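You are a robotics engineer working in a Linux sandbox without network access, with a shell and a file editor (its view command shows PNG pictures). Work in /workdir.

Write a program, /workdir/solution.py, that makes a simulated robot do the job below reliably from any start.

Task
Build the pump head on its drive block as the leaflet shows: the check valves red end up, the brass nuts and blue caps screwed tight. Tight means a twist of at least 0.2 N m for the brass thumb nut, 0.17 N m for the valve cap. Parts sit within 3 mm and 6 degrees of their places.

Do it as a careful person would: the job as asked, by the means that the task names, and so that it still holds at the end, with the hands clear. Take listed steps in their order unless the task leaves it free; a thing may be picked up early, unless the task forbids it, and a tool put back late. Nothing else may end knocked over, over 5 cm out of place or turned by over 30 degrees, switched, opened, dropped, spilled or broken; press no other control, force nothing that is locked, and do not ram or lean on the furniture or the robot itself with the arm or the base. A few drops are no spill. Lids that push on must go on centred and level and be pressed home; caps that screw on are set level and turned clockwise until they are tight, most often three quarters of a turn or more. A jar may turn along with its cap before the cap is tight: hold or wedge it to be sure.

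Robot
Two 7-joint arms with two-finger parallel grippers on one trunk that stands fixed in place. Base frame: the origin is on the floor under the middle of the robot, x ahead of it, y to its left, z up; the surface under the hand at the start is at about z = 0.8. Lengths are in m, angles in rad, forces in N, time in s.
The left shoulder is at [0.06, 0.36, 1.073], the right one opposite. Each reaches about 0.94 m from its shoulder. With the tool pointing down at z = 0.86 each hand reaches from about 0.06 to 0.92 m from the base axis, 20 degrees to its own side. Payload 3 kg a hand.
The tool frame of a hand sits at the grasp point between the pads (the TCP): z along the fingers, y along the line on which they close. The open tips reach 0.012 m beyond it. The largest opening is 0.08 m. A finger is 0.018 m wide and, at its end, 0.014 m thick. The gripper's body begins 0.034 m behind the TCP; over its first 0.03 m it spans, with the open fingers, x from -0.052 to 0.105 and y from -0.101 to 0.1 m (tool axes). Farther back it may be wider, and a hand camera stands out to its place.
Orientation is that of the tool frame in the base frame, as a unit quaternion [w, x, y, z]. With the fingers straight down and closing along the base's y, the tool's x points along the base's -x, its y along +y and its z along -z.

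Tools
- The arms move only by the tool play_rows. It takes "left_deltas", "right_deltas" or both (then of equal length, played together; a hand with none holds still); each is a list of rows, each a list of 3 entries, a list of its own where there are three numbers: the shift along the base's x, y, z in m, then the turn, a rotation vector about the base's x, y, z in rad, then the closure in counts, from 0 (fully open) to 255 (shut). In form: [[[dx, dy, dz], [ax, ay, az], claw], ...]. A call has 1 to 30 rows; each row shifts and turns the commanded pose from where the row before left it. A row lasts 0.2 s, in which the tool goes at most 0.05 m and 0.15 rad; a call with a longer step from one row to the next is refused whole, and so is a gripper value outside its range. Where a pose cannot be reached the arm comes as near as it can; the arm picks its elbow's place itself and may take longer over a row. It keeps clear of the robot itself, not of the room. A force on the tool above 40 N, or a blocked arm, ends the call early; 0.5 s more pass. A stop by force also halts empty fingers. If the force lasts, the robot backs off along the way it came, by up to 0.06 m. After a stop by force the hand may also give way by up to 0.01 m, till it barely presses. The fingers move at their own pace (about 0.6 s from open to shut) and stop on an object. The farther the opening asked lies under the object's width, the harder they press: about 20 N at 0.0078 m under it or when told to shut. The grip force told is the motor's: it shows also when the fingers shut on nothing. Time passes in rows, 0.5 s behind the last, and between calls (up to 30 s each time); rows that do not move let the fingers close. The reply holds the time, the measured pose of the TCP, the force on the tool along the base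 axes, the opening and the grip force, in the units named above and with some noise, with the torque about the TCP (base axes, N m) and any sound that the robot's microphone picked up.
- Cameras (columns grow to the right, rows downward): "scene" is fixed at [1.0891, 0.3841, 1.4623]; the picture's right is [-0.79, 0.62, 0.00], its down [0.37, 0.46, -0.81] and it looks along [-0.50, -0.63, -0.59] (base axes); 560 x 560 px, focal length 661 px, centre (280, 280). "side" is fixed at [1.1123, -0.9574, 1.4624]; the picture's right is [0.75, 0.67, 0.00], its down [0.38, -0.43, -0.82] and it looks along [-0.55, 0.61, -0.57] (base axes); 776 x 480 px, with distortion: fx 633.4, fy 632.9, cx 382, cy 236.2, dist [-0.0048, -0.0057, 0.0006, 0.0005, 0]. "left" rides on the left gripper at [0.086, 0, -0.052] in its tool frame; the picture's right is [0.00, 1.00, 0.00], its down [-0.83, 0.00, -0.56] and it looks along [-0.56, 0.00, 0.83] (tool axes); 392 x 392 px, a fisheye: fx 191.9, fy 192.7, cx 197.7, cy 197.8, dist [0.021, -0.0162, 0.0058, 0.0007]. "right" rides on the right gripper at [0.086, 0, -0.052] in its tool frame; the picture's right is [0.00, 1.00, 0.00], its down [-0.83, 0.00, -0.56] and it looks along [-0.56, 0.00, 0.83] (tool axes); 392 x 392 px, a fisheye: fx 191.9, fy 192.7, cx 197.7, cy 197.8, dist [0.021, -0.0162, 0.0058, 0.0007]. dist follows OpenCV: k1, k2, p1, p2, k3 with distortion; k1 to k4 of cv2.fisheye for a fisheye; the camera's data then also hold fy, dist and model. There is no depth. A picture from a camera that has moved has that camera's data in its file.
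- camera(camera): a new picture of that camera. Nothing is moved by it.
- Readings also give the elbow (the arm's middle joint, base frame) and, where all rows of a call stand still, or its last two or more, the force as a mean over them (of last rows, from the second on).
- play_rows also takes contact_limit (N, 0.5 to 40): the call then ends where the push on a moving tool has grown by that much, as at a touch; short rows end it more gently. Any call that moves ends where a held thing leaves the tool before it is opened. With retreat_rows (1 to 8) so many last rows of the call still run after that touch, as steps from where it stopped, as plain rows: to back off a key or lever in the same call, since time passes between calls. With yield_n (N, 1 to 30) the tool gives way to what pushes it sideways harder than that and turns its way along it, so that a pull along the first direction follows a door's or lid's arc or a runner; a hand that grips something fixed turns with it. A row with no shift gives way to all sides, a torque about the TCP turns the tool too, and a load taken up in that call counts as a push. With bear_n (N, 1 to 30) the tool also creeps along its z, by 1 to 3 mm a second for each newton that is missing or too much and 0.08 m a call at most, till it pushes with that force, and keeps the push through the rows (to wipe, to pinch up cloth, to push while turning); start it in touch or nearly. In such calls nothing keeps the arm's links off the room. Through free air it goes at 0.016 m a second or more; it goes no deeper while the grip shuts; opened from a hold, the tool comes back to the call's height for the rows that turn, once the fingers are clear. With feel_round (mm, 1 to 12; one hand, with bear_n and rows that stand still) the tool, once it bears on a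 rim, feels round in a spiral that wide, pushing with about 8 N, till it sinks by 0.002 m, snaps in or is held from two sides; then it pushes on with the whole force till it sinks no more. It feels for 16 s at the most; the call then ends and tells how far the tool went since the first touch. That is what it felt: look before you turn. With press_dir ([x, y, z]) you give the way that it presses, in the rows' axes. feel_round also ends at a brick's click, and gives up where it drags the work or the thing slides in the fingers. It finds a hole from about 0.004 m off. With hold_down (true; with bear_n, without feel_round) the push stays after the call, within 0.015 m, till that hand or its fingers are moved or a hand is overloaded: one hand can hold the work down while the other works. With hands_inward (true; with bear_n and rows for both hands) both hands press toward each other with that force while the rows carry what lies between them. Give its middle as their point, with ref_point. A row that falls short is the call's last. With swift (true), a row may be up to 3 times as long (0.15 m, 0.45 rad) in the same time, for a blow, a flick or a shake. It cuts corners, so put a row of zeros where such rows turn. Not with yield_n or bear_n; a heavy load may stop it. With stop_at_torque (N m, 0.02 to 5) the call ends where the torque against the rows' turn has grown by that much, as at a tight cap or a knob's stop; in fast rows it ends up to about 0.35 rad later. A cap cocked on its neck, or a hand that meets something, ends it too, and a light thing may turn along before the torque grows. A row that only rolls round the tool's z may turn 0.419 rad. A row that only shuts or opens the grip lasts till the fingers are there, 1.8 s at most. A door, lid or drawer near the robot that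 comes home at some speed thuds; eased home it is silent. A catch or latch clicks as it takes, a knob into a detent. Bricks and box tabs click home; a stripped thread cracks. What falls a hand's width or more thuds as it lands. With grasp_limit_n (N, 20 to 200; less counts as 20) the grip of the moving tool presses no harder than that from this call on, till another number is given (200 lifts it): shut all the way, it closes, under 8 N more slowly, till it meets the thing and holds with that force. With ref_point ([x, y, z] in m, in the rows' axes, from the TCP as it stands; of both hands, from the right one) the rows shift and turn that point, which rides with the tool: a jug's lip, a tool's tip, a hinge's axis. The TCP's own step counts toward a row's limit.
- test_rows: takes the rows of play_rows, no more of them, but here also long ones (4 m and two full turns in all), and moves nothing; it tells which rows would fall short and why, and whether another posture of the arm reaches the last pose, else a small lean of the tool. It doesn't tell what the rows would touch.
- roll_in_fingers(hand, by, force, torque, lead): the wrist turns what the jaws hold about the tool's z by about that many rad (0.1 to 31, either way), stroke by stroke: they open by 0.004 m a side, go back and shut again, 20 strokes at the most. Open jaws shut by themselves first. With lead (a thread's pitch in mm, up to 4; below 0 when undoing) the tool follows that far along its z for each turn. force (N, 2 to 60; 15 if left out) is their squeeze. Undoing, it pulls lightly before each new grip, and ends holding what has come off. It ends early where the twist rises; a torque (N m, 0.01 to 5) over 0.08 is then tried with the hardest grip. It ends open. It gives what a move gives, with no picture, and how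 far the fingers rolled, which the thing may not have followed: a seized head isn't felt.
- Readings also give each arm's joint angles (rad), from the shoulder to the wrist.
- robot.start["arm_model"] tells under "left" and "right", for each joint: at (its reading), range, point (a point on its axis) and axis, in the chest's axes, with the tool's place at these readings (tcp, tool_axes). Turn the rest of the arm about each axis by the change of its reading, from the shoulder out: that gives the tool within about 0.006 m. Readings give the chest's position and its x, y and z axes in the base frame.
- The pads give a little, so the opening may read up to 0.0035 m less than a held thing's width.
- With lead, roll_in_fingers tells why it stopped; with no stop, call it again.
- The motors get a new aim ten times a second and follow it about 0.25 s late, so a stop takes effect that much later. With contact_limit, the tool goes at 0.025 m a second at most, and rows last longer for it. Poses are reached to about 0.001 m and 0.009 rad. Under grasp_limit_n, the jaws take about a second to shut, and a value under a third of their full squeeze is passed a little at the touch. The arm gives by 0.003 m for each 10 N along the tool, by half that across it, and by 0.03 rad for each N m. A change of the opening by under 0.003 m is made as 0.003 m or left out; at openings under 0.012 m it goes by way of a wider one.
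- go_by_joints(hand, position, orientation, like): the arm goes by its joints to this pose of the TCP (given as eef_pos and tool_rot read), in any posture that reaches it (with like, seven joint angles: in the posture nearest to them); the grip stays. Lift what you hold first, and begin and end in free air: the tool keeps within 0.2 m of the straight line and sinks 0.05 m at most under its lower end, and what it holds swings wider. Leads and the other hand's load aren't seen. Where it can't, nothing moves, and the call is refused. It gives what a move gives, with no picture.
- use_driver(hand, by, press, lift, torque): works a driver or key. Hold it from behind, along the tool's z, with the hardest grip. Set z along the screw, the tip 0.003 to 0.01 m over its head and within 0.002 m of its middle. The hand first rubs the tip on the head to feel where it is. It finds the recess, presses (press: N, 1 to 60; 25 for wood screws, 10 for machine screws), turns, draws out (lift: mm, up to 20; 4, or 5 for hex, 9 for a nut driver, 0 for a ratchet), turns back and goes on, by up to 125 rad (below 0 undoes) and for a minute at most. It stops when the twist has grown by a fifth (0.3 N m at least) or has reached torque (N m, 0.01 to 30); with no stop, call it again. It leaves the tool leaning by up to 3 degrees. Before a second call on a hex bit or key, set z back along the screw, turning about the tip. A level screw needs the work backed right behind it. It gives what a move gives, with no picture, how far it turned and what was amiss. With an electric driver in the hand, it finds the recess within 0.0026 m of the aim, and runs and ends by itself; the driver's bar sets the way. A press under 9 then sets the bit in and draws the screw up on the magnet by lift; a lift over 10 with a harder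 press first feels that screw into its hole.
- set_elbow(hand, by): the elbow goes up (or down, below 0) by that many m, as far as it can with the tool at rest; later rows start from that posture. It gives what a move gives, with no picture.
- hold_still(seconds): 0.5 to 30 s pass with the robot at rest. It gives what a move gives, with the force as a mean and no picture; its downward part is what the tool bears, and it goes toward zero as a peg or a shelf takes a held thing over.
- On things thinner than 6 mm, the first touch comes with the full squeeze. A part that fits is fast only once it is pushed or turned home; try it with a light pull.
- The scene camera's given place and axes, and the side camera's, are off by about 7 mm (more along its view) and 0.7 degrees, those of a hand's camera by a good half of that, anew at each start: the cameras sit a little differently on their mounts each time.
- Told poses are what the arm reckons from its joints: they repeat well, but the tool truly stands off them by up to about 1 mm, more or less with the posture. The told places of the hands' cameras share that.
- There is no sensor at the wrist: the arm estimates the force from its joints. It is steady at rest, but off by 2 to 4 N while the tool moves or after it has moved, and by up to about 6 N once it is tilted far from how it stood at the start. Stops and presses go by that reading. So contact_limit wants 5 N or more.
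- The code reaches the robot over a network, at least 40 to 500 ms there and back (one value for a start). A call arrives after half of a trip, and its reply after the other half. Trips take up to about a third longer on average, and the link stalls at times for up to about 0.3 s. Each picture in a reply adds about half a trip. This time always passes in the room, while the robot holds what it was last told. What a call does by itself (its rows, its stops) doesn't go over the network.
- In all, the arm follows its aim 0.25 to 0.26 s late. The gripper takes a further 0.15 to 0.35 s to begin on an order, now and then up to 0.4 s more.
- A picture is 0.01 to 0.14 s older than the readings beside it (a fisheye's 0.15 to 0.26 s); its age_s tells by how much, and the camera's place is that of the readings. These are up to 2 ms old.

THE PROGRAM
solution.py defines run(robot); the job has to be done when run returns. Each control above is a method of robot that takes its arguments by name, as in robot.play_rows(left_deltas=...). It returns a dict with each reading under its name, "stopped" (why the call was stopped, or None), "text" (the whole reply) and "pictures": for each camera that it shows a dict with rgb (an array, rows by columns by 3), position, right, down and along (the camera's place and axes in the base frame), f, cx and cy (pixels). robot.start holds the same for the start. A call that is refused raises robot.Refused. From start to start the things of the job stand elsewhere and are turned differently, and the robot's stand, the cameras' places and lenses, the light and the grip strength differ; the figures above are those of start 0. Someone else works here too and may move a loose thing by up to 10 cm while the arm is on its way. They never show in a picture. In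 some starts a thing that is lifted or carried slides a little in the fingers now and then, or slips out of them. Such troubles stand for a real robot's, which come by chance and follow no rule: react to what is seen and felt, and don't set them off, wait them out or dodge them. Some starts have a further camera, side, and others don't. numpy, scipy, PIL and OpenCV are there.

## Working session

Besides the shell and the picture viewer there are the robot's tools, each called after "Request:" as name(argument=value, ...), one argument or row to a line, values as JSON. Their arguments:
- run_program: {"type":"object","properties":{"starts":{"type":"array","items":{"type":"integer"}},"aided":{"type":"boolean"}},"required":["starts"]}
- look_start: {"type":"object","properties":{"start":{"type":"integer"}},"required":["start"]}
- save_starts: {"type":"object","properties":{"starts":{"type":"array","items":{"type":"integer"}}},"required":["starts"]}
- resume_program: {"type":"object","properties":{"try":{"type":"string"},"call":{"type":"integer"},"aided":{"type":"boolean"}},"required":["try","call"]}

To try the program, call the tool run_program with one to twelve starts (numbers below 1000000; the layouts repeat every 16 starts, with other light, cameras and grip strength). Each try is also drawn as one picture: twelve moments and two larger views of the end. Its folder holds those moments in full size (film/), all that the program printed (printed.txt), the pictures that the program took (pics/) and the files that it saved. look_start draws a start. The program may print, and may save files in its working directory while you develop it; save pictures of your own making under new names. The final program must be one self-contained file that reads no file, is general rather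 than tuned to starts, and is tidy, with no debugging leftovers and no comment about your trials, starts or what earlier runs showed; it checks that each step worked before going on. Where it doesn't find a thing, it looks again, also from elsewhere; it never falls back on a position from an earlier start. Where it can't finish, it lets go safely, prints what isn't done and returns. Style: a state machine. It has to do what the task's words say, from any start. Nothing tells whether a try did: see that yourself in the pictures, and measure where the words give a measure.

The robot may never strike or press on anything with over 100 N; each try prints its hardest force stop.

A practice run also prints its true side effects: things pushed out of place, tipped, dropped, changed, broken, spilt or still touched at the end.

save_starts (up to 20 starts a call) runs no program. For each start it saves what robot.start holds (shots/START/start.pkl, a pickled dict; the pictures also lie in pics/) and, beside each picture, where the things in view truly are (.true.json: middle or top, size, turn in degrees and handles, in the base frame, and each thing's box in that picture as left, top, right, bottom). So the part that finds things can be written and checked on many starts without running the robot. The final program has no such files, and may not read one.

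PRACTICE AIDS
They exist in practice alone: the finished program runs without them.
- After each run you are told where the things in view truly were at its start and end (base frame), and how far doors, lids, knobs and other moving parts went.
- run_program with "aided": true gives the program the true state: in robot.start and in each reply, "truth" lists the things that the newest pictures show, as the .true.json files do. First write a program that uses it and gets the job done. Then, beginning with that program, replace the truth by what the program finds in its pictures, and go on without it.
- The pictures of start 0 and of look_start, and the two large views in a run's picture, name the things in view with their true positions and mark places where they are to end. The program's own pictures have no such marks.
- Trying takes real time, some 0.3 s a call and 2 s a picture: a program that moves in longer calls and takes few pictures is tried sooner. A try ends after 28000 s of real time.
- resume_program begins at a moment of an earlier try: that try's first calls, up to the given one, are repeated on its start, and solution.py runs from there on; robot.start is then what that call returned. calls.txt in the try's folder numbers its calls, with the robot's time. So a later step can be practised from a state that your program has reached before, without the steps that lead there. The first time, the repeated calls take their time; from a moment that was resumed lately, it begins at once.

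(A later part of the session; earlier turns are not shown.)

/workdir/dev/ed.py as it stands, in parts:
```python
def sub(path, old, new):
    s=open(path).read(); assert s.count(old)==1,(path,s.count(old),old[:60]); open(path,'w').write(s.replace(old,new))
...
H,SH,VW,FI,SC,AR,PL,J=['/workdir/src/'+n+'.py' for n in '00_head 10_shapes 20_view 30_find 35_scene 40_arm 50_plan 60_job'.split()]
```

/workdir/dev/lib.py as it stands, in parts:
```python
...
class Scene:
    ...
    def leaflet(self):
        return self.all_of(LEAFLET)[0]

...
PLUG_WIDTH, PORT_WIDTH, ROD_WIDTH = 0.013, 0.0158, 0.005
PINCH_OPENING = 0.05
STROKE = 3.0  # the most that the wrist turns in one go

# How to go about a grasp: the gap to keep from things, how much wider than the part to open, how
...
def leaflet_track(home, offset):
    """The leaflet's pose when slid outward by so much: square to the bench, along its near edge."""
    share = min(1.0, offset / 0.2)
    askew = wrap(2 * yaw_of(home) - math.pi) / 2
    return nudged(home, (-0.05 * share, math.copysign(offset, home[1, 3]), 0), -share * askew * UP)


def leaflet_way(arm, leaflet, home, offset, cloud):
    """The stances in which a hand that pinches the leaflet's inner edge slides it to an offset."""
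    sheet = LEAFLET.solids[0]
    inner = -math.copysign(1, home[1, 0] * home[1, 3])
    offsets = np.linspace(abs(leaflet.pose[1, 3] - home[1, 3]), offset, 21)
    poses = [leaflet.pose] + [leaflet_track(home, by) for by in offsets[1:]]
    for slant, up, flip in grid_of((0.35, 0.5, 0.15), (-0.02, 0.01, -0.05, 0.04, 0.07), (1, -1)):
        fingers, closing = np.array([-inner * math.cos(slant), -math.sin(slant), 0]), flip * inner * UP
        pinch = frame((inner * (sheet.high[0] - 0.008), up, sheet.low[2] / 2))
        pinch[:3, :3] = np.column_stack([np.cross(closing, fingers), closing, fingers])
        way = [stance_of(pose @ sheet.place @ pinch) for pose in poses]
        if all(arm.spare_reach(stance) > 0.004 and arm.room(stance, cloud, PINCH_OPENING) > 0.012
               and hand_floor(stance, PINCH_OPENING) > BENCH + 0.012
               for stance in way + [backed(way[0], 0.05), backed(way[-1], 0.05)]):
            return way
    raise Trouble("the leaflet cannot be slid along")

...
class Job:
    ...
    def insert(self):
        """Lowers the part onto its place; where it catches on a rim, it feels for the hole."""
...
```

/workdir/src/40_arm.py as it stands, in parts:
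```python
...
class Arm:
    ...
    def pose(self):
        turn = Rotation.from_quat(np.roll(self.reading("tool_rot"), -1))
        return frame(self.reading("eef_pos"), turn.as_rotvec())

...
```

```bash
cd /workdir && cat dev/build.sh dev/ed.py dev/rec.py dev/lg.py; ls dev runs; df -h /workdir | tail -1
```

```text
#!/bin/bash
# usage: build.sh [extra files...]  -> solution.py
cd /workdir; cat src/[0-9]*.py > dev/lib.py; cat dev/lib.py "$@" > solution.py; python3 -m py_compile solution.py
def sub(path, old, new):
    s=open(path).read(); assert s.count(old)==1,(path,s.count(old),old[:60]); open(path,'w').write(s.replace(old,new))
def between(path, start, end, new):
    s=open(path).read(); a=s.index(start); b=s.index(end,a) if end else len(s); open(path,'w').write(s[:a]+new+s[b:])
H,SH,VW,FI,SC,AR,PL,J=['/workdir/src/'+n+'.py' for n in '00_head 10_shapes 20_view 30_find 35_scene 40_arm 50_plan 60_job'.split()]


import pickle, traceback, time as _time
np.set_printoptions(precision=4, suppress=True, linewidth=160)
REC, CALLS, LOG = [], [], []
_look, _call = Arm.look, Arm.call
def _rec_call(self, control, **arguments):
    reply = _call(self, control, **arguments)
    CALLS.append(dict(side=self.side, control=control, args=arguments, aim=self.aim.copy(), pose=self.pose,
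                      held=(self.held.shape.name, self.hold.copy()) if self.held else None,
                      reply={k: v for k, v in reply.items() if k not in ('pictures',)}, tag=getattr(Arm, 'tag', '')))
    if control == 'camera':
        picture = dict(reply["pictures"][self.side])
        picture['rgb'] = cv2.imencode('.png', np.ascontiguousarray(picture['rgb']), [cv2.IMWRITE_PNG_COMPRESSION, 1])[1]
        REC.append(dict(side=self.side, picture=picture, tool=self.pose, opening=self.opening, tag=getattr(Arm, 'tag', ''),
                    truth=reply.get('truth'), mount=self.mount.error.copy(), time=self.readings['time_s'], call=len(CALLS),
                    held=(self.held.shape.name, self.hold.copy()) if self.held else None,
                    q=self.reading('joint angles'), elbow=self.reading('elbow')))
    return reply
def _rec_look(self, *a, **k):
    view = _look(self, *a, **k); view.index = len(REC) - 1
    return view
Arm.look, Arm.call = _rec_look, _rec_call
def save_rec():
    for i in range(0, len(REC), 80): pickle.dump(REC[i:i + 80], open(f'rec{i // 80}.pkl', 'wb'))
    pickle.dump((STOCKS, PLANS), open('moments.pkl', 'wb')); pickle.dump(CALLS, open('calls.pkl', 'wb')); open('log.txt', 'w').write('\n'.join(LOG) + '\n')

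SHAPES = {'pump drive block': BLOCK, 'wash plate': PLATE, 'pump head': HEAD, 'piston': PISTON, 'piston seal': SEAL, 'check valve': VALVE,
          'link capillary': LINK, 'brass thumb nut': NUT, 'valve cap': CAP, 'leaflet': LEAFLET, 'piston holder': PISTON_HOLDER, 'check valve holder': VALVE_HOLDER}
def true_things(lists):
    out = {}
    for L in lists:
        for t in L or []:
            if t['name'] in SHAPES:
                out[(t['name'], round(t['centre'][0], 2), round(t['centre'][1], 2))] = Thing(SHAPES[t['name']], upright(*t['centre'][:2], t['foot_top_z'][0], math.radians(t['yaw'])))
    return list(out.values())

def _truth_of(thing):
    T = [t for t in (CALLS[-1]['reply'].get('truth') or [] if CALLS else []) if SHAPES.get(t['name']) is thing.shape]
    if not T: return ''
    t = min(T, key=lambda t: norm(np.subtract(t['centre'], thing.middle)))
    return f"<true {((np.subtract(t['centre'], thing.middle)) * 1e3).round(1)} z{t['foot_top_z'][0]} yaw{t['yaw']:.0f} tilt{t['tilt']}>"
def _fmt(x):
    if isinstance(x, Thing): return f"{x.shape.name}@{x.pose[:3, 3]}/{math.degrees(yaw_of(x.pose)):.1f}"
    if isinstance(x, Shape): return x.name
    if isinstance(x, View): return f"#{x.index}"
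    if isinstance(x, Find): return f"{x.merit:.2f}{x.thing.middle[:2].round(3)}"
    if isinstance(x, list): return '[' + ' '.join(map(_fmt, x[:6])) + ']'
    if isinstance(x, float): return f'{x:.4f}'
    return str(x)
JOB = [None]
def log(*a): LOG.append(f"{len(CALLS):4d} " + ' '.join(map(_fmt, a)))
def note(kind, *a):
    j = JOB[0]
    if kind == 'error':
        if isinstance(a[0], TimeoutError): raise a[0]
        if not isinstance(a[0], (Trouble, j.robot.Refused)): print('BUG', traceback.format_exc()[-900:])
    elif kind == 'measure':
        thing, found, merit, views = a
        log('  measure', thing.shape, ((found.pose - thing.pose)[:3, 3] * 1e3).round(1), f'merit {merit:.2f}', views[-4:], _truth_of(found))
    elif kind == 'hold':
        kept, views = a
        log('  hold', ((kept.pose - j.arm.hold)[:3, 3] * 1e3).round(2), f'sup {support(kept, views):.2f}', f'w {j.arm.opening}', views, _truth_of(j.part))
    elif kind == 'slide':
        merit, slid, kept, views = a
        log('    slide', f'{merit:.2f}', ((slid.middle - kept.middle) * 1e3).round(1), np.degrees(turn_between(kept.pose, slid.pose)).round(1))
    elif kind in ('between', 'over'):
        log('  ' + kind, f'sup {support(a[0], [a[1]], j.scene.things):.2f}', a[1], _truth_of(a[0]))
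    elif kind == 'calibrate':
        log('  calibrate', *a, [(m.error * 1e3).round(1) for m in {v.mount for v in a[2]}], _truth_of(a[1]))
    else: log('  ' + kind, *a, _truth_of(j.part) if j.part else '')
_print = print
def print(*a, **k): log('!!', *a); _print(len(CALLS), *a, **k)
def _wrap(name):
    f = getattr(Job, name)
    def g(self):
        Arm.tag = name; JOB[0] = self
        extra = ''
        if name in ('approach', 'set_down') and self.grasp: extra = f"{self.grasp.arm.side} {self.grasp.stance.round(3)} spot {None if self.spot is None else (self.spot.pose[:3, 3].round(3), round(Thing(self.part.shape, self.spot.pose).tilt, 2), self.spot.stance.round(2))}"
        log(name.upper(), f"t{self.arms[0].readings['time_s']:.0f}", self.part or '', extra)
        return f(self)
    g.__name__ = name; setattr(Job, name, g)
for _n in STATES if 'STATES' in globals() else [n for n in 'survey calibrate sweep search examine plan approach pick set_down drag carry insert screw tighten let_go push_home inspect recover finish move_leaflet return_leaflet review stand_up'.split() if hasattr(Job, n)]: _wrap(_n)
STOCKS = []
_take = Scene.take_stock
def _rec_take(self, views, area):
    STOCKS.append(dict(call=len(CALLS), tag=Arm.tag, views=[v.index for v in views], area=area, astray=[s.name for s in self.astray],
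                       things=[(t.shape.name, t.pose.copy(), t.fitted, t.held, t.doubtful) for t in self.things]))
    return _take(self, views, area)
Scene.take_stock = _rec_take
PLANS = []
_plan = Job.plan
def plan(self):
    PLANS.append(dict(call=len(CALLS), steps=len(self.steps), fitting=self.fitting.shape.name, x=self.x, builder=self.builder.side, readings={k: v for k, v in self.arms[0].readings.items() if k not in ('pictures', 'truth')},
                      things=[(t.shape.name, t.pose.copy(), t.fitted, t.held, t.doubtful) for t in self.scene.things]))
    return _plan(self)
Job.plan = plan
_run = run
def run(robot):
    try:
        _run(robot)
    finally:
        save_rec()
"""compact log: lg.py RUN [a b] [-v]"""
import sys,re
v='-v' in sys.argv; A=[a for a in sys.argv[1:] if a!='-v']
L=open(f'/workdir/runs/{A[0]}/log.txt').read().splitlines(); a,b=(int(A[1]),int(A[2])) if len(A)>1 else (0,99999)
state=''
for l in L:
    w=l.split()
    if len(w)<2 or not w[0].isdigit(): continue
    if w[1].isupper(): state=w[1]
    if not a<=int(w[0])<=b: continue
    if w[1]=='measure' and state in('SEARCH','SWEEP') and not v: continue
    if w[1] in('hold','slide','between','over','stroke','sector','offset','felt','twisted','calibrate','leaflet') and not v: continue
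    if len(A)==1 and w[1]!='!!' and w[1]!='DROPPING': continue
    l=re.sub(r'(\.\d\d\d)\d+',r'\1',l); l=re.sub(r'\s+',' ',l).replace('[ ','[').replace(' ]',']').replace('0.','.')
    for n in('brass thumb ','check ','valve c','link ','piston s','pump ','wash ','drive '): l=l.replace(n,{'valve c':'c','piston s':'s'}.get(n,''))
    if w[1]=='stock': l=re.sub(r'(\[(?:\.\d+\[[^\]]*\] ){3})(?:\.\d+\[[^\]]*\] ?)*',r'\1',l)
    print(l.strip()[:170])
dev:
aided.py
base.py
bench.py
blind.py
build.sh
cab.py
calls.py
corr0.pkl
d1.py
d2.py
d3.py
data.py
dropdata.py
dropper.py
e_cap.py
e_far.py
e_hand.py
e_high.py
e_mech.py
e_noise.py
e_nut.py
e_sem.py
ed.py
f1.py
f2.py
f3.py
f4.py
f5.py
f6.py
f7.py
f8.py
f9.py
fall.py
falls
falls.pkl
far.py
g1.py
h1.py
k1.py
k2.py
k3.py
k4.py
keys.py
lg.py
lib.py
m0.py
mock.py
ortho.py
p1.py
p2.py
plans.py
rec.py
s1.py
s2.py
s3.py
show.py
skip.py
slips.py
t1.py
t2.py
tail.py
top.py
v1.py
z1.py

runs:
002_start4
003_start0
004_start0
005_start0
006_start0
006_start1
006_start6
006_start7
007_start0
007_start6
008_start0
008_start1
008_start2
008_start3
008_start5
008_start7
008_start9
009_start0
010_start0
011_start4
012_start4
013_start0
014_start0
015_start0
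016_start0
017_start0
018_start0
019_start0
020_start0
021_start0
022_start1
022_start15
022_start9
023_start1
023_start12
023_start15
024_start0
024_start1
024_start12
024_start13
024_start15
024_start2
024_start3
024_start4
024_start5
024_start6
024_start7
024_start9
025_start0
025_start2
025_start7
025_start9
026_start0
026_start1
026_start10
026_start11
026_start12
026_start13
026_start14
026_start3
026_start4
026_start5
026_start6
026_start8
027_start16
027_start20
027_start26
028_start32
028_start33
028_start35
028_start36
028_start37
028_start38
028_start40
028_start42
028_start43
028_start45
028_start46
028_start47
/dev/vda        252G  6.1G   76G   8% /
```

```bash
cd /workdir && cat dev/plans.py dev/bench.py dev/blind.py; cat dev/mock.py | head -80
```

```text
"""plans every part of a layout on its own, and the routes for it"""
import sys,os,time,importlib.util,numpy as np,math
sys.path.insert(0,'/workdir/dev'); from mock import Mock
spec=importlib.util.spec_from_file_location('sol',os.environ.get('SOL','/workdir/solution.py')); S=importlib.util.module_from_spec(spec); spec.loader.exec_module(S)
S.note=lambda *a:None
def setup(n):
    m=Mock(n%16); j=S.Job(m); j.scene.things=S.true_things([m.start['truth']]); j.arm=j.arms[0]
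    if not j.scene.all_of(S.LEAFLET): j.scene.things.append(S.Thing(S.LEAFLET,S.upright(.974,.408,.8,-1.57)))
    j.builder=j.nearest_arm(j.scene.block.middle)
    return j
def plan_all(j,limit=99):
    out=[]
    while j.steps:
        j.part=None; j.choose(); t=time.time(); st=j.plan(); t=time.time()-t; g=j.grasp; p=j.part
        r=min(S.norm((p.middle-a.shoulder)[:2]) for a in j.arms); name=f"{p.shape.name.split()[-1]}({p.middle[0]:.2f},{p.middle[1]:.2f},r{r:.2f})"+(f' {t:.0f}s' if t>2 else '')
        if st.__name__=='move_leaflet':
            L=j.scene.leaflet; j.leaflet_home=L.pose; arm=j.nearest_arm(L.middle)
            try: w=S.leaflet_way(arm,L,L.pose,S.ASIDE,j.scene.cloud(L)); out.append(f"LEAFLET for {name} {w[0].round(2)}")
            except S.Trouble as e: out.append(f'**{e}')
            L.pose=S.leaflet_track(L.pose,S.ASIDE); continue
        if st.__name__!='approach': out.append(f"**{name} {st.__name__}"+('(nospot)' if g else ''))
        elif j.spot is not None: out.append(f"{name} {g.arm.side[0]} l{g.stance[4]:.2f}"+(f" ROLL{g.stance[5]:.2f}" if g.stance[5] else '')+f"->({j.spot.pose[0,3]:.2f},{j.spot.pose[1,3]:.2f})")
        elif g.stance[4]: out.append(f"{name} direct l{g.stance[4]:.2f}")
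        p.pose=j.place_at(j.fitting.seat); p.fitted=True; j.steps.pop(0)
    if j.leaflet_home is not None:
        L=j.scene.leaflet
        try: w=S.leaflet_way(j.nearest_arm(L.middle),L,j.leaflet_home,0,j.scene.cloud(L)); out.append(f"BACK {w[0].round(2)}")
        except S.Trouble as e: out.append(f'**back {e}')
    return out
if __name__=='__main__':
  for n in map(int,sys.argv[1:]):
    j=setup(n); t0=time.time(); out=plan_all(j)
    print(n,f'{time.time()-t0:.0f}s','; '.join(out),flush=True)
"""random falls, planned offline:  bench.py seed count [shape filter]"""
import sys,pickle,collections,warnings; sys.path.insert(0,'/workdir/dev')
from plans import *
from scipy.spatial import KDTree
np.set_printoptions(precision=3,suppress=True,linewidth=200)
TILTS={'piston':[1.57]*5+[0],'wash plate':[0,0,1.57],'piston seal':[0,0,1.57],'pump head':[0,0,1.57],'brass thumb nut':[0,0,3.14,1.57,.8],'check valve':[1.57]*5+[0,3.14],'valve cap':[0,1.57,1.57,3.14],'link capillary':[1.57]}
def dense(t):
    return t.cloud()
def case(seed,only=None):
    rng=np.random.default_rng(seed); n=seed%16; j=setup(n); j.arm=j.builder
    ks=[k for k,(f,x) in enumerate(j.steps) if not only or any(o in f.shape.name for o in only)]; k=rng.choice(ks)
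    for _ in range(k):
        j.part=None; j.choose(); p=j.loose_parts()[0]; p.pose=j.place_at(j.fitting.seat); p.fitted=True; j.steps.pop(0)
    j.part=None; j.choose(); p=j.part=j.loose_parts()[0]; a=p.middle; b=j.place_at(0)[:3,3]
    others=j.scene.others(p); cloud=j.scene.cloud(p); tree=KDTree(cloud)
    tops=[(t,s) for t in others if t.shape is not S.LEAFLET for s in t.shape.solids if isinstance(s,S.Box)]
    def free(t): return tree.query(t.cloud()[t.cloud()[:,2]>t.floor+.0045])[0].min(initial=1)>.0035 and not any(o.contains(t.cloud()+.001*S.UP) for o in others if S.norm(o.middle-t.middle)<o.shape.radius+t.shape.radius)
    for _ in range(2000):
        xy=(a+rng.uniform(0,1.1)*(b-a))[:2]+rng.normal(0,.035,2); tilt=rng.choice(TILTS[p.shape.name]); tilt={1.57:S.LYING,3.14:S.OVERTURNED}.get(tilt,tilt); yaw=rng.uniform(-3.14,3.14); floor=S.BENCH
        for t,s in tops:
            q=S.apply(S.inverse(t.pose),[*xy,0])
            if (abs(q[:2])<s.high[:2]-.003).all(): floor=max(floor,t.pose[2,3]+s.high[2]+s.crown)
        if floor>S.BENCH+.03 and (rng.uniform()<.8 or p.shape in (S.PLATE,S.HEAD)): continue
        mk=lambda xy:S.Thing(p.shape,S.upright(*xy,floor,yaw)@p.shape.laid(tilt))
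        if not free(mk(xy)): continue
        if floor==S.BENCH and p.shape.is_round and tilt==S.LYING and rng.uniform()<.6:
            way=S.heading(yaw)[:2]*rng.choice([-1,1])*.002
            for _ in range(int(rng.uniform(0,75))):
                if not free(mk(xy+way)): break
                xy=xy+way
        if xy[0]>.36: break
    p.pose=mk(xy).pose; j.loose_parts=lambda:[p]
    return j,p,f"{seed} L{n} {p.shape.name.split()[-1]} t{tilt:.1f} z{(floor-.8)*1e3:.0f} at{xy.round(3)} blk{S.apply(S.inverse(j.scene.block.pose),p.middle)[:2].round(3)} gap{tree.query(p.cloud()[p.cloud()[:,2]>floor+.0045])[0].min(initial=1)*1e3:.0f}"
def solve(j,p):
    out=[]; t0=time.time()
    for _ in range(7):
        st=j.plan().__name__
        if st=='move_leaflet':
            L=j.scene.leaflet; j.leaflet_home=L.pose; L.pose=S.leaflet_track(L.pose,S.ASIDE); out.append('LEAFLET'); continue
        if st in('drag','nudge'):
            try:
                if st=='drag':
                    if p.shape not in (S.PLATE,S.HEAD) and p.tilt<1: raise S.Trouble()
                    w=S.drag_way(j.nearest_arm(p.middle),p,j.scene.cloud(p)); p.pose=S.nudged(p.pose,(w[-1]-w[0])[:3]); out.append('drag'); continue
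                else: p.pose=j.spot.pose; out.append('nudge'); continue
            except S.Trouble: return False,out+['STUCK'],time.time()-t0
        if j.spot is None: return True,out,time.time()-t0
        g=j.grasp; q=j.part; q.pose=j.spot.pose; out.append(f"{'' if q is p else q.shape.name}{g.arm.side[0]}:w{g.width*1e3:.0f},l{g.stance[4]:.2f}>{j.spot.stance[4]:.2f},r{j.spot.stance[5]:.1f},t{q.tilt:.1f}")
    return False,out+['LOOP'],time.time()-t0
if __name__=='__main__':
    a,n=int(sys.argv[1]),int(sys.argv[2]); tally=collections.Counter()
    for seed in range(a,a+n):
        j,p,name=case(seed,sys.argv[3:]); ok,out,t=solve(j,p); tally[p.shape.name.split()[-1],ok]+=1
        print('OK ' if ok else 'BAD',name,f'{t:.0f}s',*out,flush=True)
    print(sorted(tally.items()))
"""mock run of the motion logic: vision always agrees"""
import sys,os,time,io,contextlib,importlib.util,numpy as np
sys.path.insert(0,'/workdir/dev'); from mock import Mock
os.makedirs('/tmp/mock',exist_ok=True); os.chdir('/tmp/mock')
spec=importlib.util.spec_from_file_location('sol','/workdir/solution.py'); S=importlib.util.module_from_spec(spec); spec.loader.exec_module(S)
S.fit=lambda *a,**k:None; S.support=S.rating=lambda *a,**k:1.0; S.Job.check_hold=lambda s,v:s.arm.hold; S.save_rec=lambda:None
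S.Scene.measure=lambda *a,**k:True; S.Scene.calibrate=lambda *a,**k:True; S.Scene.take_stock=S.Scene.check_stock=lambda *a,**k:None
S.find_leaflet=lambda v,a:S.JOB[0].scene.leaflet
S.note=lambda k,*a: S.log('  ',k,*a) if k=='sector' else None
for n in map(int,sys.argv[1:]):
    m=Mock(n); m.job=lambda:S.JOB[0]; t=time.time(); out=io.StringIO()
    def landmarks(s,views):
        s.things=S.true_things([m.start['truth']])
        if not s.all_of(S.LEAFLET): s.things.append(S.Thing(S.LEAFLET,S.upright(.974,.408,.8,-1.57)))
    S.Scene.find_landmarks=landmarks
    with contextlib.redirect_stdout(out):
        try: S.run(m)
        except TimeoutError: print('TIMEOUT')
    L=out.getvalue().splitlines()
    print(n,'calls',m.calls,'sim',round(m.r['time_s']),'cpu',round(time.time()-t,1),'pics',len(S.REC),'setdowns',sum('SET_DOWN' in l for l in S.LOG),'sectors',[round(float(l.split()[3])-float(l.split()[2]),1) for l in S.LOG if 'sector' in l])
    for l in L[:7]: print('    ',l[:170],flush=True)
    open(f'/tmp/mock/log{n}.txt','w').write('\n'.join(S.LOG))
    S.REC.clear(); S.CALLS.clear(); S.LOG.clear()
"""kinematic stand-in for the robot, to catch plain bugs before a real run"""
import pickle, json, glob, numpy as np, sys
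from scipy.spatial.transform import Rotation as Rot
class Mock:
    class Refused(Exception): pass
    def __init__(s,n):
        s.start=pickle.load(open(f'/workdir/shots/{n}/start.pkl','rb'))
        s.start['truth']=[t for f in glob.glob(f'/workdir/shots/{n}/pics/*.true.json') for t in json.load(open(f))['things']]
        s.r={k:v for k,v in s.start.items() if k not in('pictures','arm_model','truth')}; s.calls=0; s.job=None
    def play_rows(s,**k):
        s.calls+=1
        if s.calls>2200: raise TimeoutError
        for h in('left','right'):
            rows=k.get(h+'_deltas')
            if not rows: continue
            assert 1<=len(rows)<=30; json.dumps(k)
            p=np.array(s.r[h+'_eef_pos']); R=Rot.from_quat(np.roll(s.r[h+'_tool_rot'],-1))
            for d,a,c in rows:
                assert np.linalg.norm(d)<=.05 and (np.linalg.norm(a)<=.15 or np.linalg.norm(a)<=.41 and np.linalg.norm(a[:2])<.02),(d,a)
                p=p+d; R=Rot.from_rotvec(a)*R
            s.r[h+'_eef_pos']=p.tolist(); s.r[h+'_tool_rot']=np.roll(R.as_quat(),1).tolist(); s.r[h+'_grip_width']=.08*(1-c/255); s.r['time_s']+=.2*len(rows)+.7
            j=s.job(); s.r[h+'_gripper_force']=0
            if c==255 and j.part and j.grasp and j.steps: s.r[h+'_grip_width']=j.grasp.width; s.r[h+'_gripper_force']=20
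            s.r[h+'_force']=[0,0,40 if sys._getframe(4).f_code.co_name=='press' else 0]
            if s.r[h+'_force'][2]: s.r[h+'_eef_pos'][2]-=.006
        return dict(s.r,pictures={},text='',stopped='the torque' if 'stop_at_torque' in k else None)
    def set_elbow(s,**k): return dict(s.r,pictures={},text='')
    def roll_in_fingers(s,**k): return dict(s.r,pictures={},text='')
    def test_rows(s,**k): return dict(text='every row is in reach')
    def hold_still(s,**k): return dict(s.r,pictures={},text='')
    def camera(s,camera):
        s.calls+=1; p=dict(s.start['pictures'][camera]); p['rgb']=p['rgb']*0
        R0=Rot.from_quat(np.roll(s.start[camera+'_tool_rot'],-1)); R=Rot.from_quat(np.roll(s.r[camera+'_tool_rot'],-1))*R0.inv()
        p['position']=R.apply(np.subtract(p['position'],s.start[camera+'_eef_pos']))+s.r[camera+'_eef_pos']
        for k in('right','down','along'): p[k]=R.apply(p[k])
        return dict(pictures={camera:p},stopped=None,text='',truth=s.start['truth'])
if __name__=='__main__':
    import runpy,time,os
    os.makedirs('/tmp/mock',exist_ok=True); os.chdir('/tmp/mock')
    g=runpy.run_path('/workdir/solution.py')
    for n in map(int,sys.argv[1:]):
        m=Mock(n); t=time.time(); g['run'](m); print(n,'calls',m.calls,'sim',round(m.r['time_s']),'cpu',round(time.time()-t,1),len(g['REC'])); g['REC'].clear()
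```

```bash
cd /workdir && cat > /tmp/e.py <<'EOF'
import sys; sys.path.insert(0,'/workdir/dev')
from ed import *
sub(PL,'''    offsets = np.linspace(abs(leaflet.pose[1, 3] - home[1, 3]), offset, 21)
''','''    offsets = np.linspace(abs(leaflet.pose[1, 3] - home[1, 3]), min(offset, OUTERMOST - abs(home[1, 3])), 21)
''')
sub(PL,'''PINCH_OPENING = 0.05
''','''PINCH_OPENING = 0.05
OUTERMOST = 0.9  # how far to the side the leaflet's middle may be slid
''')
s=open('/workdir/dev/plans.py').read()
s=s.replace("L.pose=S.leaflet_track(L.pose,S.ASIDE); continue","L.pose=S.leaflet_track(L.pose,min(S.ASIDE,S.OUTERMOST-abs(L.pose[1,3]))); continue")
open('/workdir/dev/plans.py','w').write(s)
s=open('/workdir/dev/bench.py').read()
s=s.replace("S.leaflet_track(L.pose,S.ASIDE)","S.leaflet_track(L.pose,min(S.ASIDE,S.OUTERMOST-abs(L.pose[1,3])))")
open('/workdir/dev/bench.py','w').write(s)
EOF
python3 /tmp/e.py && dev/build.sh dev/rec.py && export OMP_NUM_THREADS=1 && (timeout 500 python3 dev/plans.py 0 1 2 3 4 5 6 7 > /tmp/p1.txt 2>&1 & timeout 500 python3 dev/plans.py 8 9 10 11 12 13 14 15 > /tmp/p2.txt 2>&1; wait); cat /tmp/p1.txt /tmp/p2.txt
```

```text
0 0s 
1 31s seal(0.90,0.04,r0.90) 16s l l0.70->(0.72,0.02); LEAFLET for seal(0.93,-0.23,r0.88) 14s [ 0.47 -0.21  0.92  0.61 -0.95 -1.03]; seal(0.93,-0.23,r0.88) r l0.48->(0.82,-0.30); cap(0.90,0.14,r0.87) l l0.48->(0.74,0.00); BACK [ 0.41 -0.61  0.92  0.63 -0.95 -1.03]
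2 9s LEAFLET for plate(0.94,-0.44,r0.89) 4s [ 0.47 -0.28  0.89 -2.53  0.95  1.03]; **plate(0.94,-0.44,r0.89) 4s drag; BACK [ 0.42 -0.68  0.89 -2.51  0.95  1.03]
3 9s LEAFLET for plate(0.93,-0.28,r0.88) 5s [ 0.46 -0.17  0.92  0.63 -0.95 -1.03]; plate(0.93,-0.28,r0.88) r l0.48->(0.80,-0.36); seal(0.89,-0.02,r0.89) r l0.58->(0.72,0.00); seal(0.73,0.18,r0.69) l l0.00->(0.70,0.06); nut(0.86,-0.19,r0.82) r l-0.20->(0.80,-0.18); valve(0.85,0.06,r0.84) l l-0.20->(0.74,0.00); capillary(0.67,0.14,r0.65) r l0.00->(0.68,0.08); BACK [ 0.41 -0.57  0.92  0.63 -0.95 -1.03]
4 3s seal(0.74,0.09,r0.74) direct l0.20; nut(0.83,-0.18,r0.79) r l-0.20->(0.80,-0.18); cap(0.45,-0.23,r0.41) r l0.20->(0.44,-0.18)
5 5s seal(0.77,0.21,r0.72) l l0.00->(0.56,0.22); nut(0.77,-0.01,r0.80) r l-0.20->(0.72,0.02); valve(0.73,0.12,r0.71) l l0.00->(0.72,0.02); cap(0.82,-0.07,r0.82) r l0.35->(0.78,-0.10); capillary(0.85,0.06,r0.85) 3s l l0.35->(0.56,0.06)
6 3s piston(0.78,-0.05,r0.78) direct l-0.20; piston(0.78,-0.10,r0.77) r l0.00->(0.64,-0.14); seal(0.86,-0.19,r0.82) r l-0.20->(0.62,-0.16); valve(0.63,-0.27,r0.58) r l0.00->(0.58,-0.20); cap(0.82,0.05,r0.82) 3s l l0.20->(0.60,0.02)
7 29s LEAFLET for valve(0.91,-0.09,r0.89) 27s [ 0.47 -0.32  0.92  0.29 -1.03 -1.32]; valve(0.91,-0.09,r0.89) r l0.58->(0.76,-0.10); BACK [ 0.42 -0.7   0.92  0.29 -1.03 -1.32]
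8 8s seal(0.80,-0.10,r0.78) direct l0.20; nut(0.84,-0.02,r0.85) l l0.48->(0.76,-0.04); valve(0.69,0.15,r0.67) direct l-0.20; cap(0.78,0.07,r0.78) l l0.00->(0.72,0.02); capillary(0.67,0.23,r0.62) 4s l l0.00->(0.66,0.12)
9 30s plate(0.59,-0.46,r0.54) r l0.00 ROLL-0.12->(0.74,-0.44); seal(0.85,0.14,r0.82) l l-0.20->(0.74,-0.02); nut(0.56,-0.21,r0.52) r l0.20->(0.58,-0.18); LEAFLET for nut(0.92,-0.18,r0.88) 26s [ 0.46 -0.23  0.92  0.63 -0.95 -1.03]; nut(0.92,-0.18,r0.88) r l-0.53->(0.82,-0.28); valve(0.87,0.02,r0.88) r l0.70->(0.76,-0.04); BACK [ 0.41 -0.63  0.92  0.63 -0.95 -1.03]
10 1s cap(0.86,-0.25,r0.81) r l-0.20->(0.82,-0.32); capillary(0.51,-0.17,r0.49) direct l0.20
11 4s seal(0.79,-0.04,r0.80) direct l0.20; seal(0.68,0.20,r0.64) l l0.00->(0.52,0.24); head(0.83,-0.11,r0.81) r l0.35->(0.80,-0.16); valve(0.74,0.03,r0.76) direct l0.20; capillary(0.88,-0.04,r0.88) 3s l l0.48->(0.76,-0.04)
12 65s plate(0.88,-0.43,r0.83) r l-0.20->(0.82,-0.44); seal(0.76,0.06,r0.76) l l0.00->(0.72,0.02); valve(0.81,-0.10,r0.79) direct l-0.20; LEAFLET for cap(0.93,-0.30,r0.88) 62s [ 0.46 -0.21  0.89 -2.49  0.95  1.03]; cap(0.87,-0.13,r0.84) r l-0.20->(0.80,-0.16); cap(0.93,-0.30,r0.88) r l0.48->(0.82,-0.30); capillary(0.55,0.06,r0.57) r l0.00->(0.52,0.06); BACK [ 0.41 -0.61  0.89 -2.51  0.95  1.03]
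13 5s seal(0.74,0.27,r0.69) l l0.00->(0.68,0.08); cap(0.79,-0.05,r0.79) r l-0.20->(0.76,-0.04); cap(0.86,0.17,r0.83) l l-0.20->(0.70,0.06); capillary(0.68,0.26,r0.63) 3s l l0.00->(0.66,0.12)
14 12s nut(0.55,-0.38,r0.49) r l0.35->(0.58,-0.38); valve(0.86,-0.12,r0.84) 9s r l0.48->(0.80,-0.18); valve(0.72,0.14,r0.70) l l0.00->(0.68,0.08); cap(0.83,-0.26,r0.78) r l0.20->(0.82,-0.26); cap(0.82,-0.08,r0.81) r l0.35->(0.78,-0.10)
15 34s seal(0.49,-0.22,r0.45) direct l-0.20; seal(0.80,0.08,r0.79) l l0.00->(0.72,0.02); LEAFLET for nut(0.90,-0.53,r0.86) 29s [ 0.45 -0.28  0.92  0.65 -0.95 -1.03]; nut(0.90,-0.53,r0.86) r l0.35->(0.80,-0.52); valve(0.74,0.10,r0.72) direct l-0.20; cap(0.88,-0.18,r0.84) r l-0.20->(0.80,-0.18); cap(0.92,-0.06,r0.91) r l0.80->(0.78,-0.10); BACK [ 0.41 -0.68  0.92  0.63 -0.95 -1.03]
```

```bash
cd /workdir && export OMP_NUM_THREADS=1 && (timeout 560 python3 dev/blind.py 0 2 3 7 > /tmp/p1.txt 2>&1 & timeout 560 python3 dev/blind.py 9 10 15 14 > /tmp/p2.txt 2>&1; wait); cat /tmp/p1.txt /tmp/p2.txt
```

```text
0 calls 858 sim 1149 cpu 7.3 pics 239 setdowns 0 sectors [3.0, 3.0, 3.0, 3.0, 3.0, 3.0, 3.0, 3.0]
     868 all parts are fitted
2 calls 926 sim 1259 cpu 18.8 pics 259 setdowns 0 sectors [3.0, 3.0, 3.0, 3.0, 3.0, 3.0, 3.0, 3.0]
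     926 all parts are fitted
3 calls 1027 sim 1431 cpu 20.5 pics 281 setdowns 6 sectors [3.0, 3.0, 3.0, 3.0, 3.0, 3.0, 3.0, 3.0]
     1039 all parts are fitted
7 calls 927 sim 1275 cpu 34.0 pics 256 setdowns 1 sectors [3.0, 3.0, 3.0, 3.0, 3.0, 3.0, 3.0, 3.0]
     927 all parts are fitted
9 calls 1007 sim 1401 cpu 42.0 pics 276 setdowns 5 sectors [3.0, 3.0, 3.0, 3.0, 3.0, 3.0, 3.0, 3.0]
     1007 all parts are fitted
10 calls 878 sim 1169 cpu 9.7 pics 244 setdowns 1 sectors [3.0, 3.0, 3.0, 3.0, 3.0, 3.0, 3.0, 3.0]
     878 all parts are fitted
15 calls 987 sim 1387 cpu 41.8 pics 269 setdowns 4 sectors [3.0, 3.0, 3.0, 3.0, 3.0, 3.0, 3.0, 3.0]
     987 all parts are fitted
14 calls 967 sim 1317 cpu 19.9 pics 264 setdowns 5 sectors [3.0, 3.0, 3.0, 3.0, 3.0, 3.0, 3.0, 3.0]
     967 all parts are fitted
```

```bash
cd /workdir && cp -r src old/v30 && export OMP_NUM_THREADS=1 && cp dev/lib.py /tmp/lib_f8.py && (ALL=1 nohup timeout 3000 python3 dev/f8.py > /tmp/f8.txt 2>&1 &) ; sleep 20; tail -3 /tmp/f8.txt
```

```text
ok  028_32_0206_e_piston true t90 7s good 0.54/t90/z0/d1 | bad 0.33/t19/z13/d270 0.32/t153/z9/d283
ok  028_33_0118_s_piston true t90 3s good 0.61/t90/z0/d1 | bad 0.40/t90/z15/d254 0.38/t90/z15/d249
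ok  028_33_0126_e_piston true t90 5s good 0.54/t90/z0/d1 | bad 0.52/t73/z15/d296 0.45/t90/z15/d249
```

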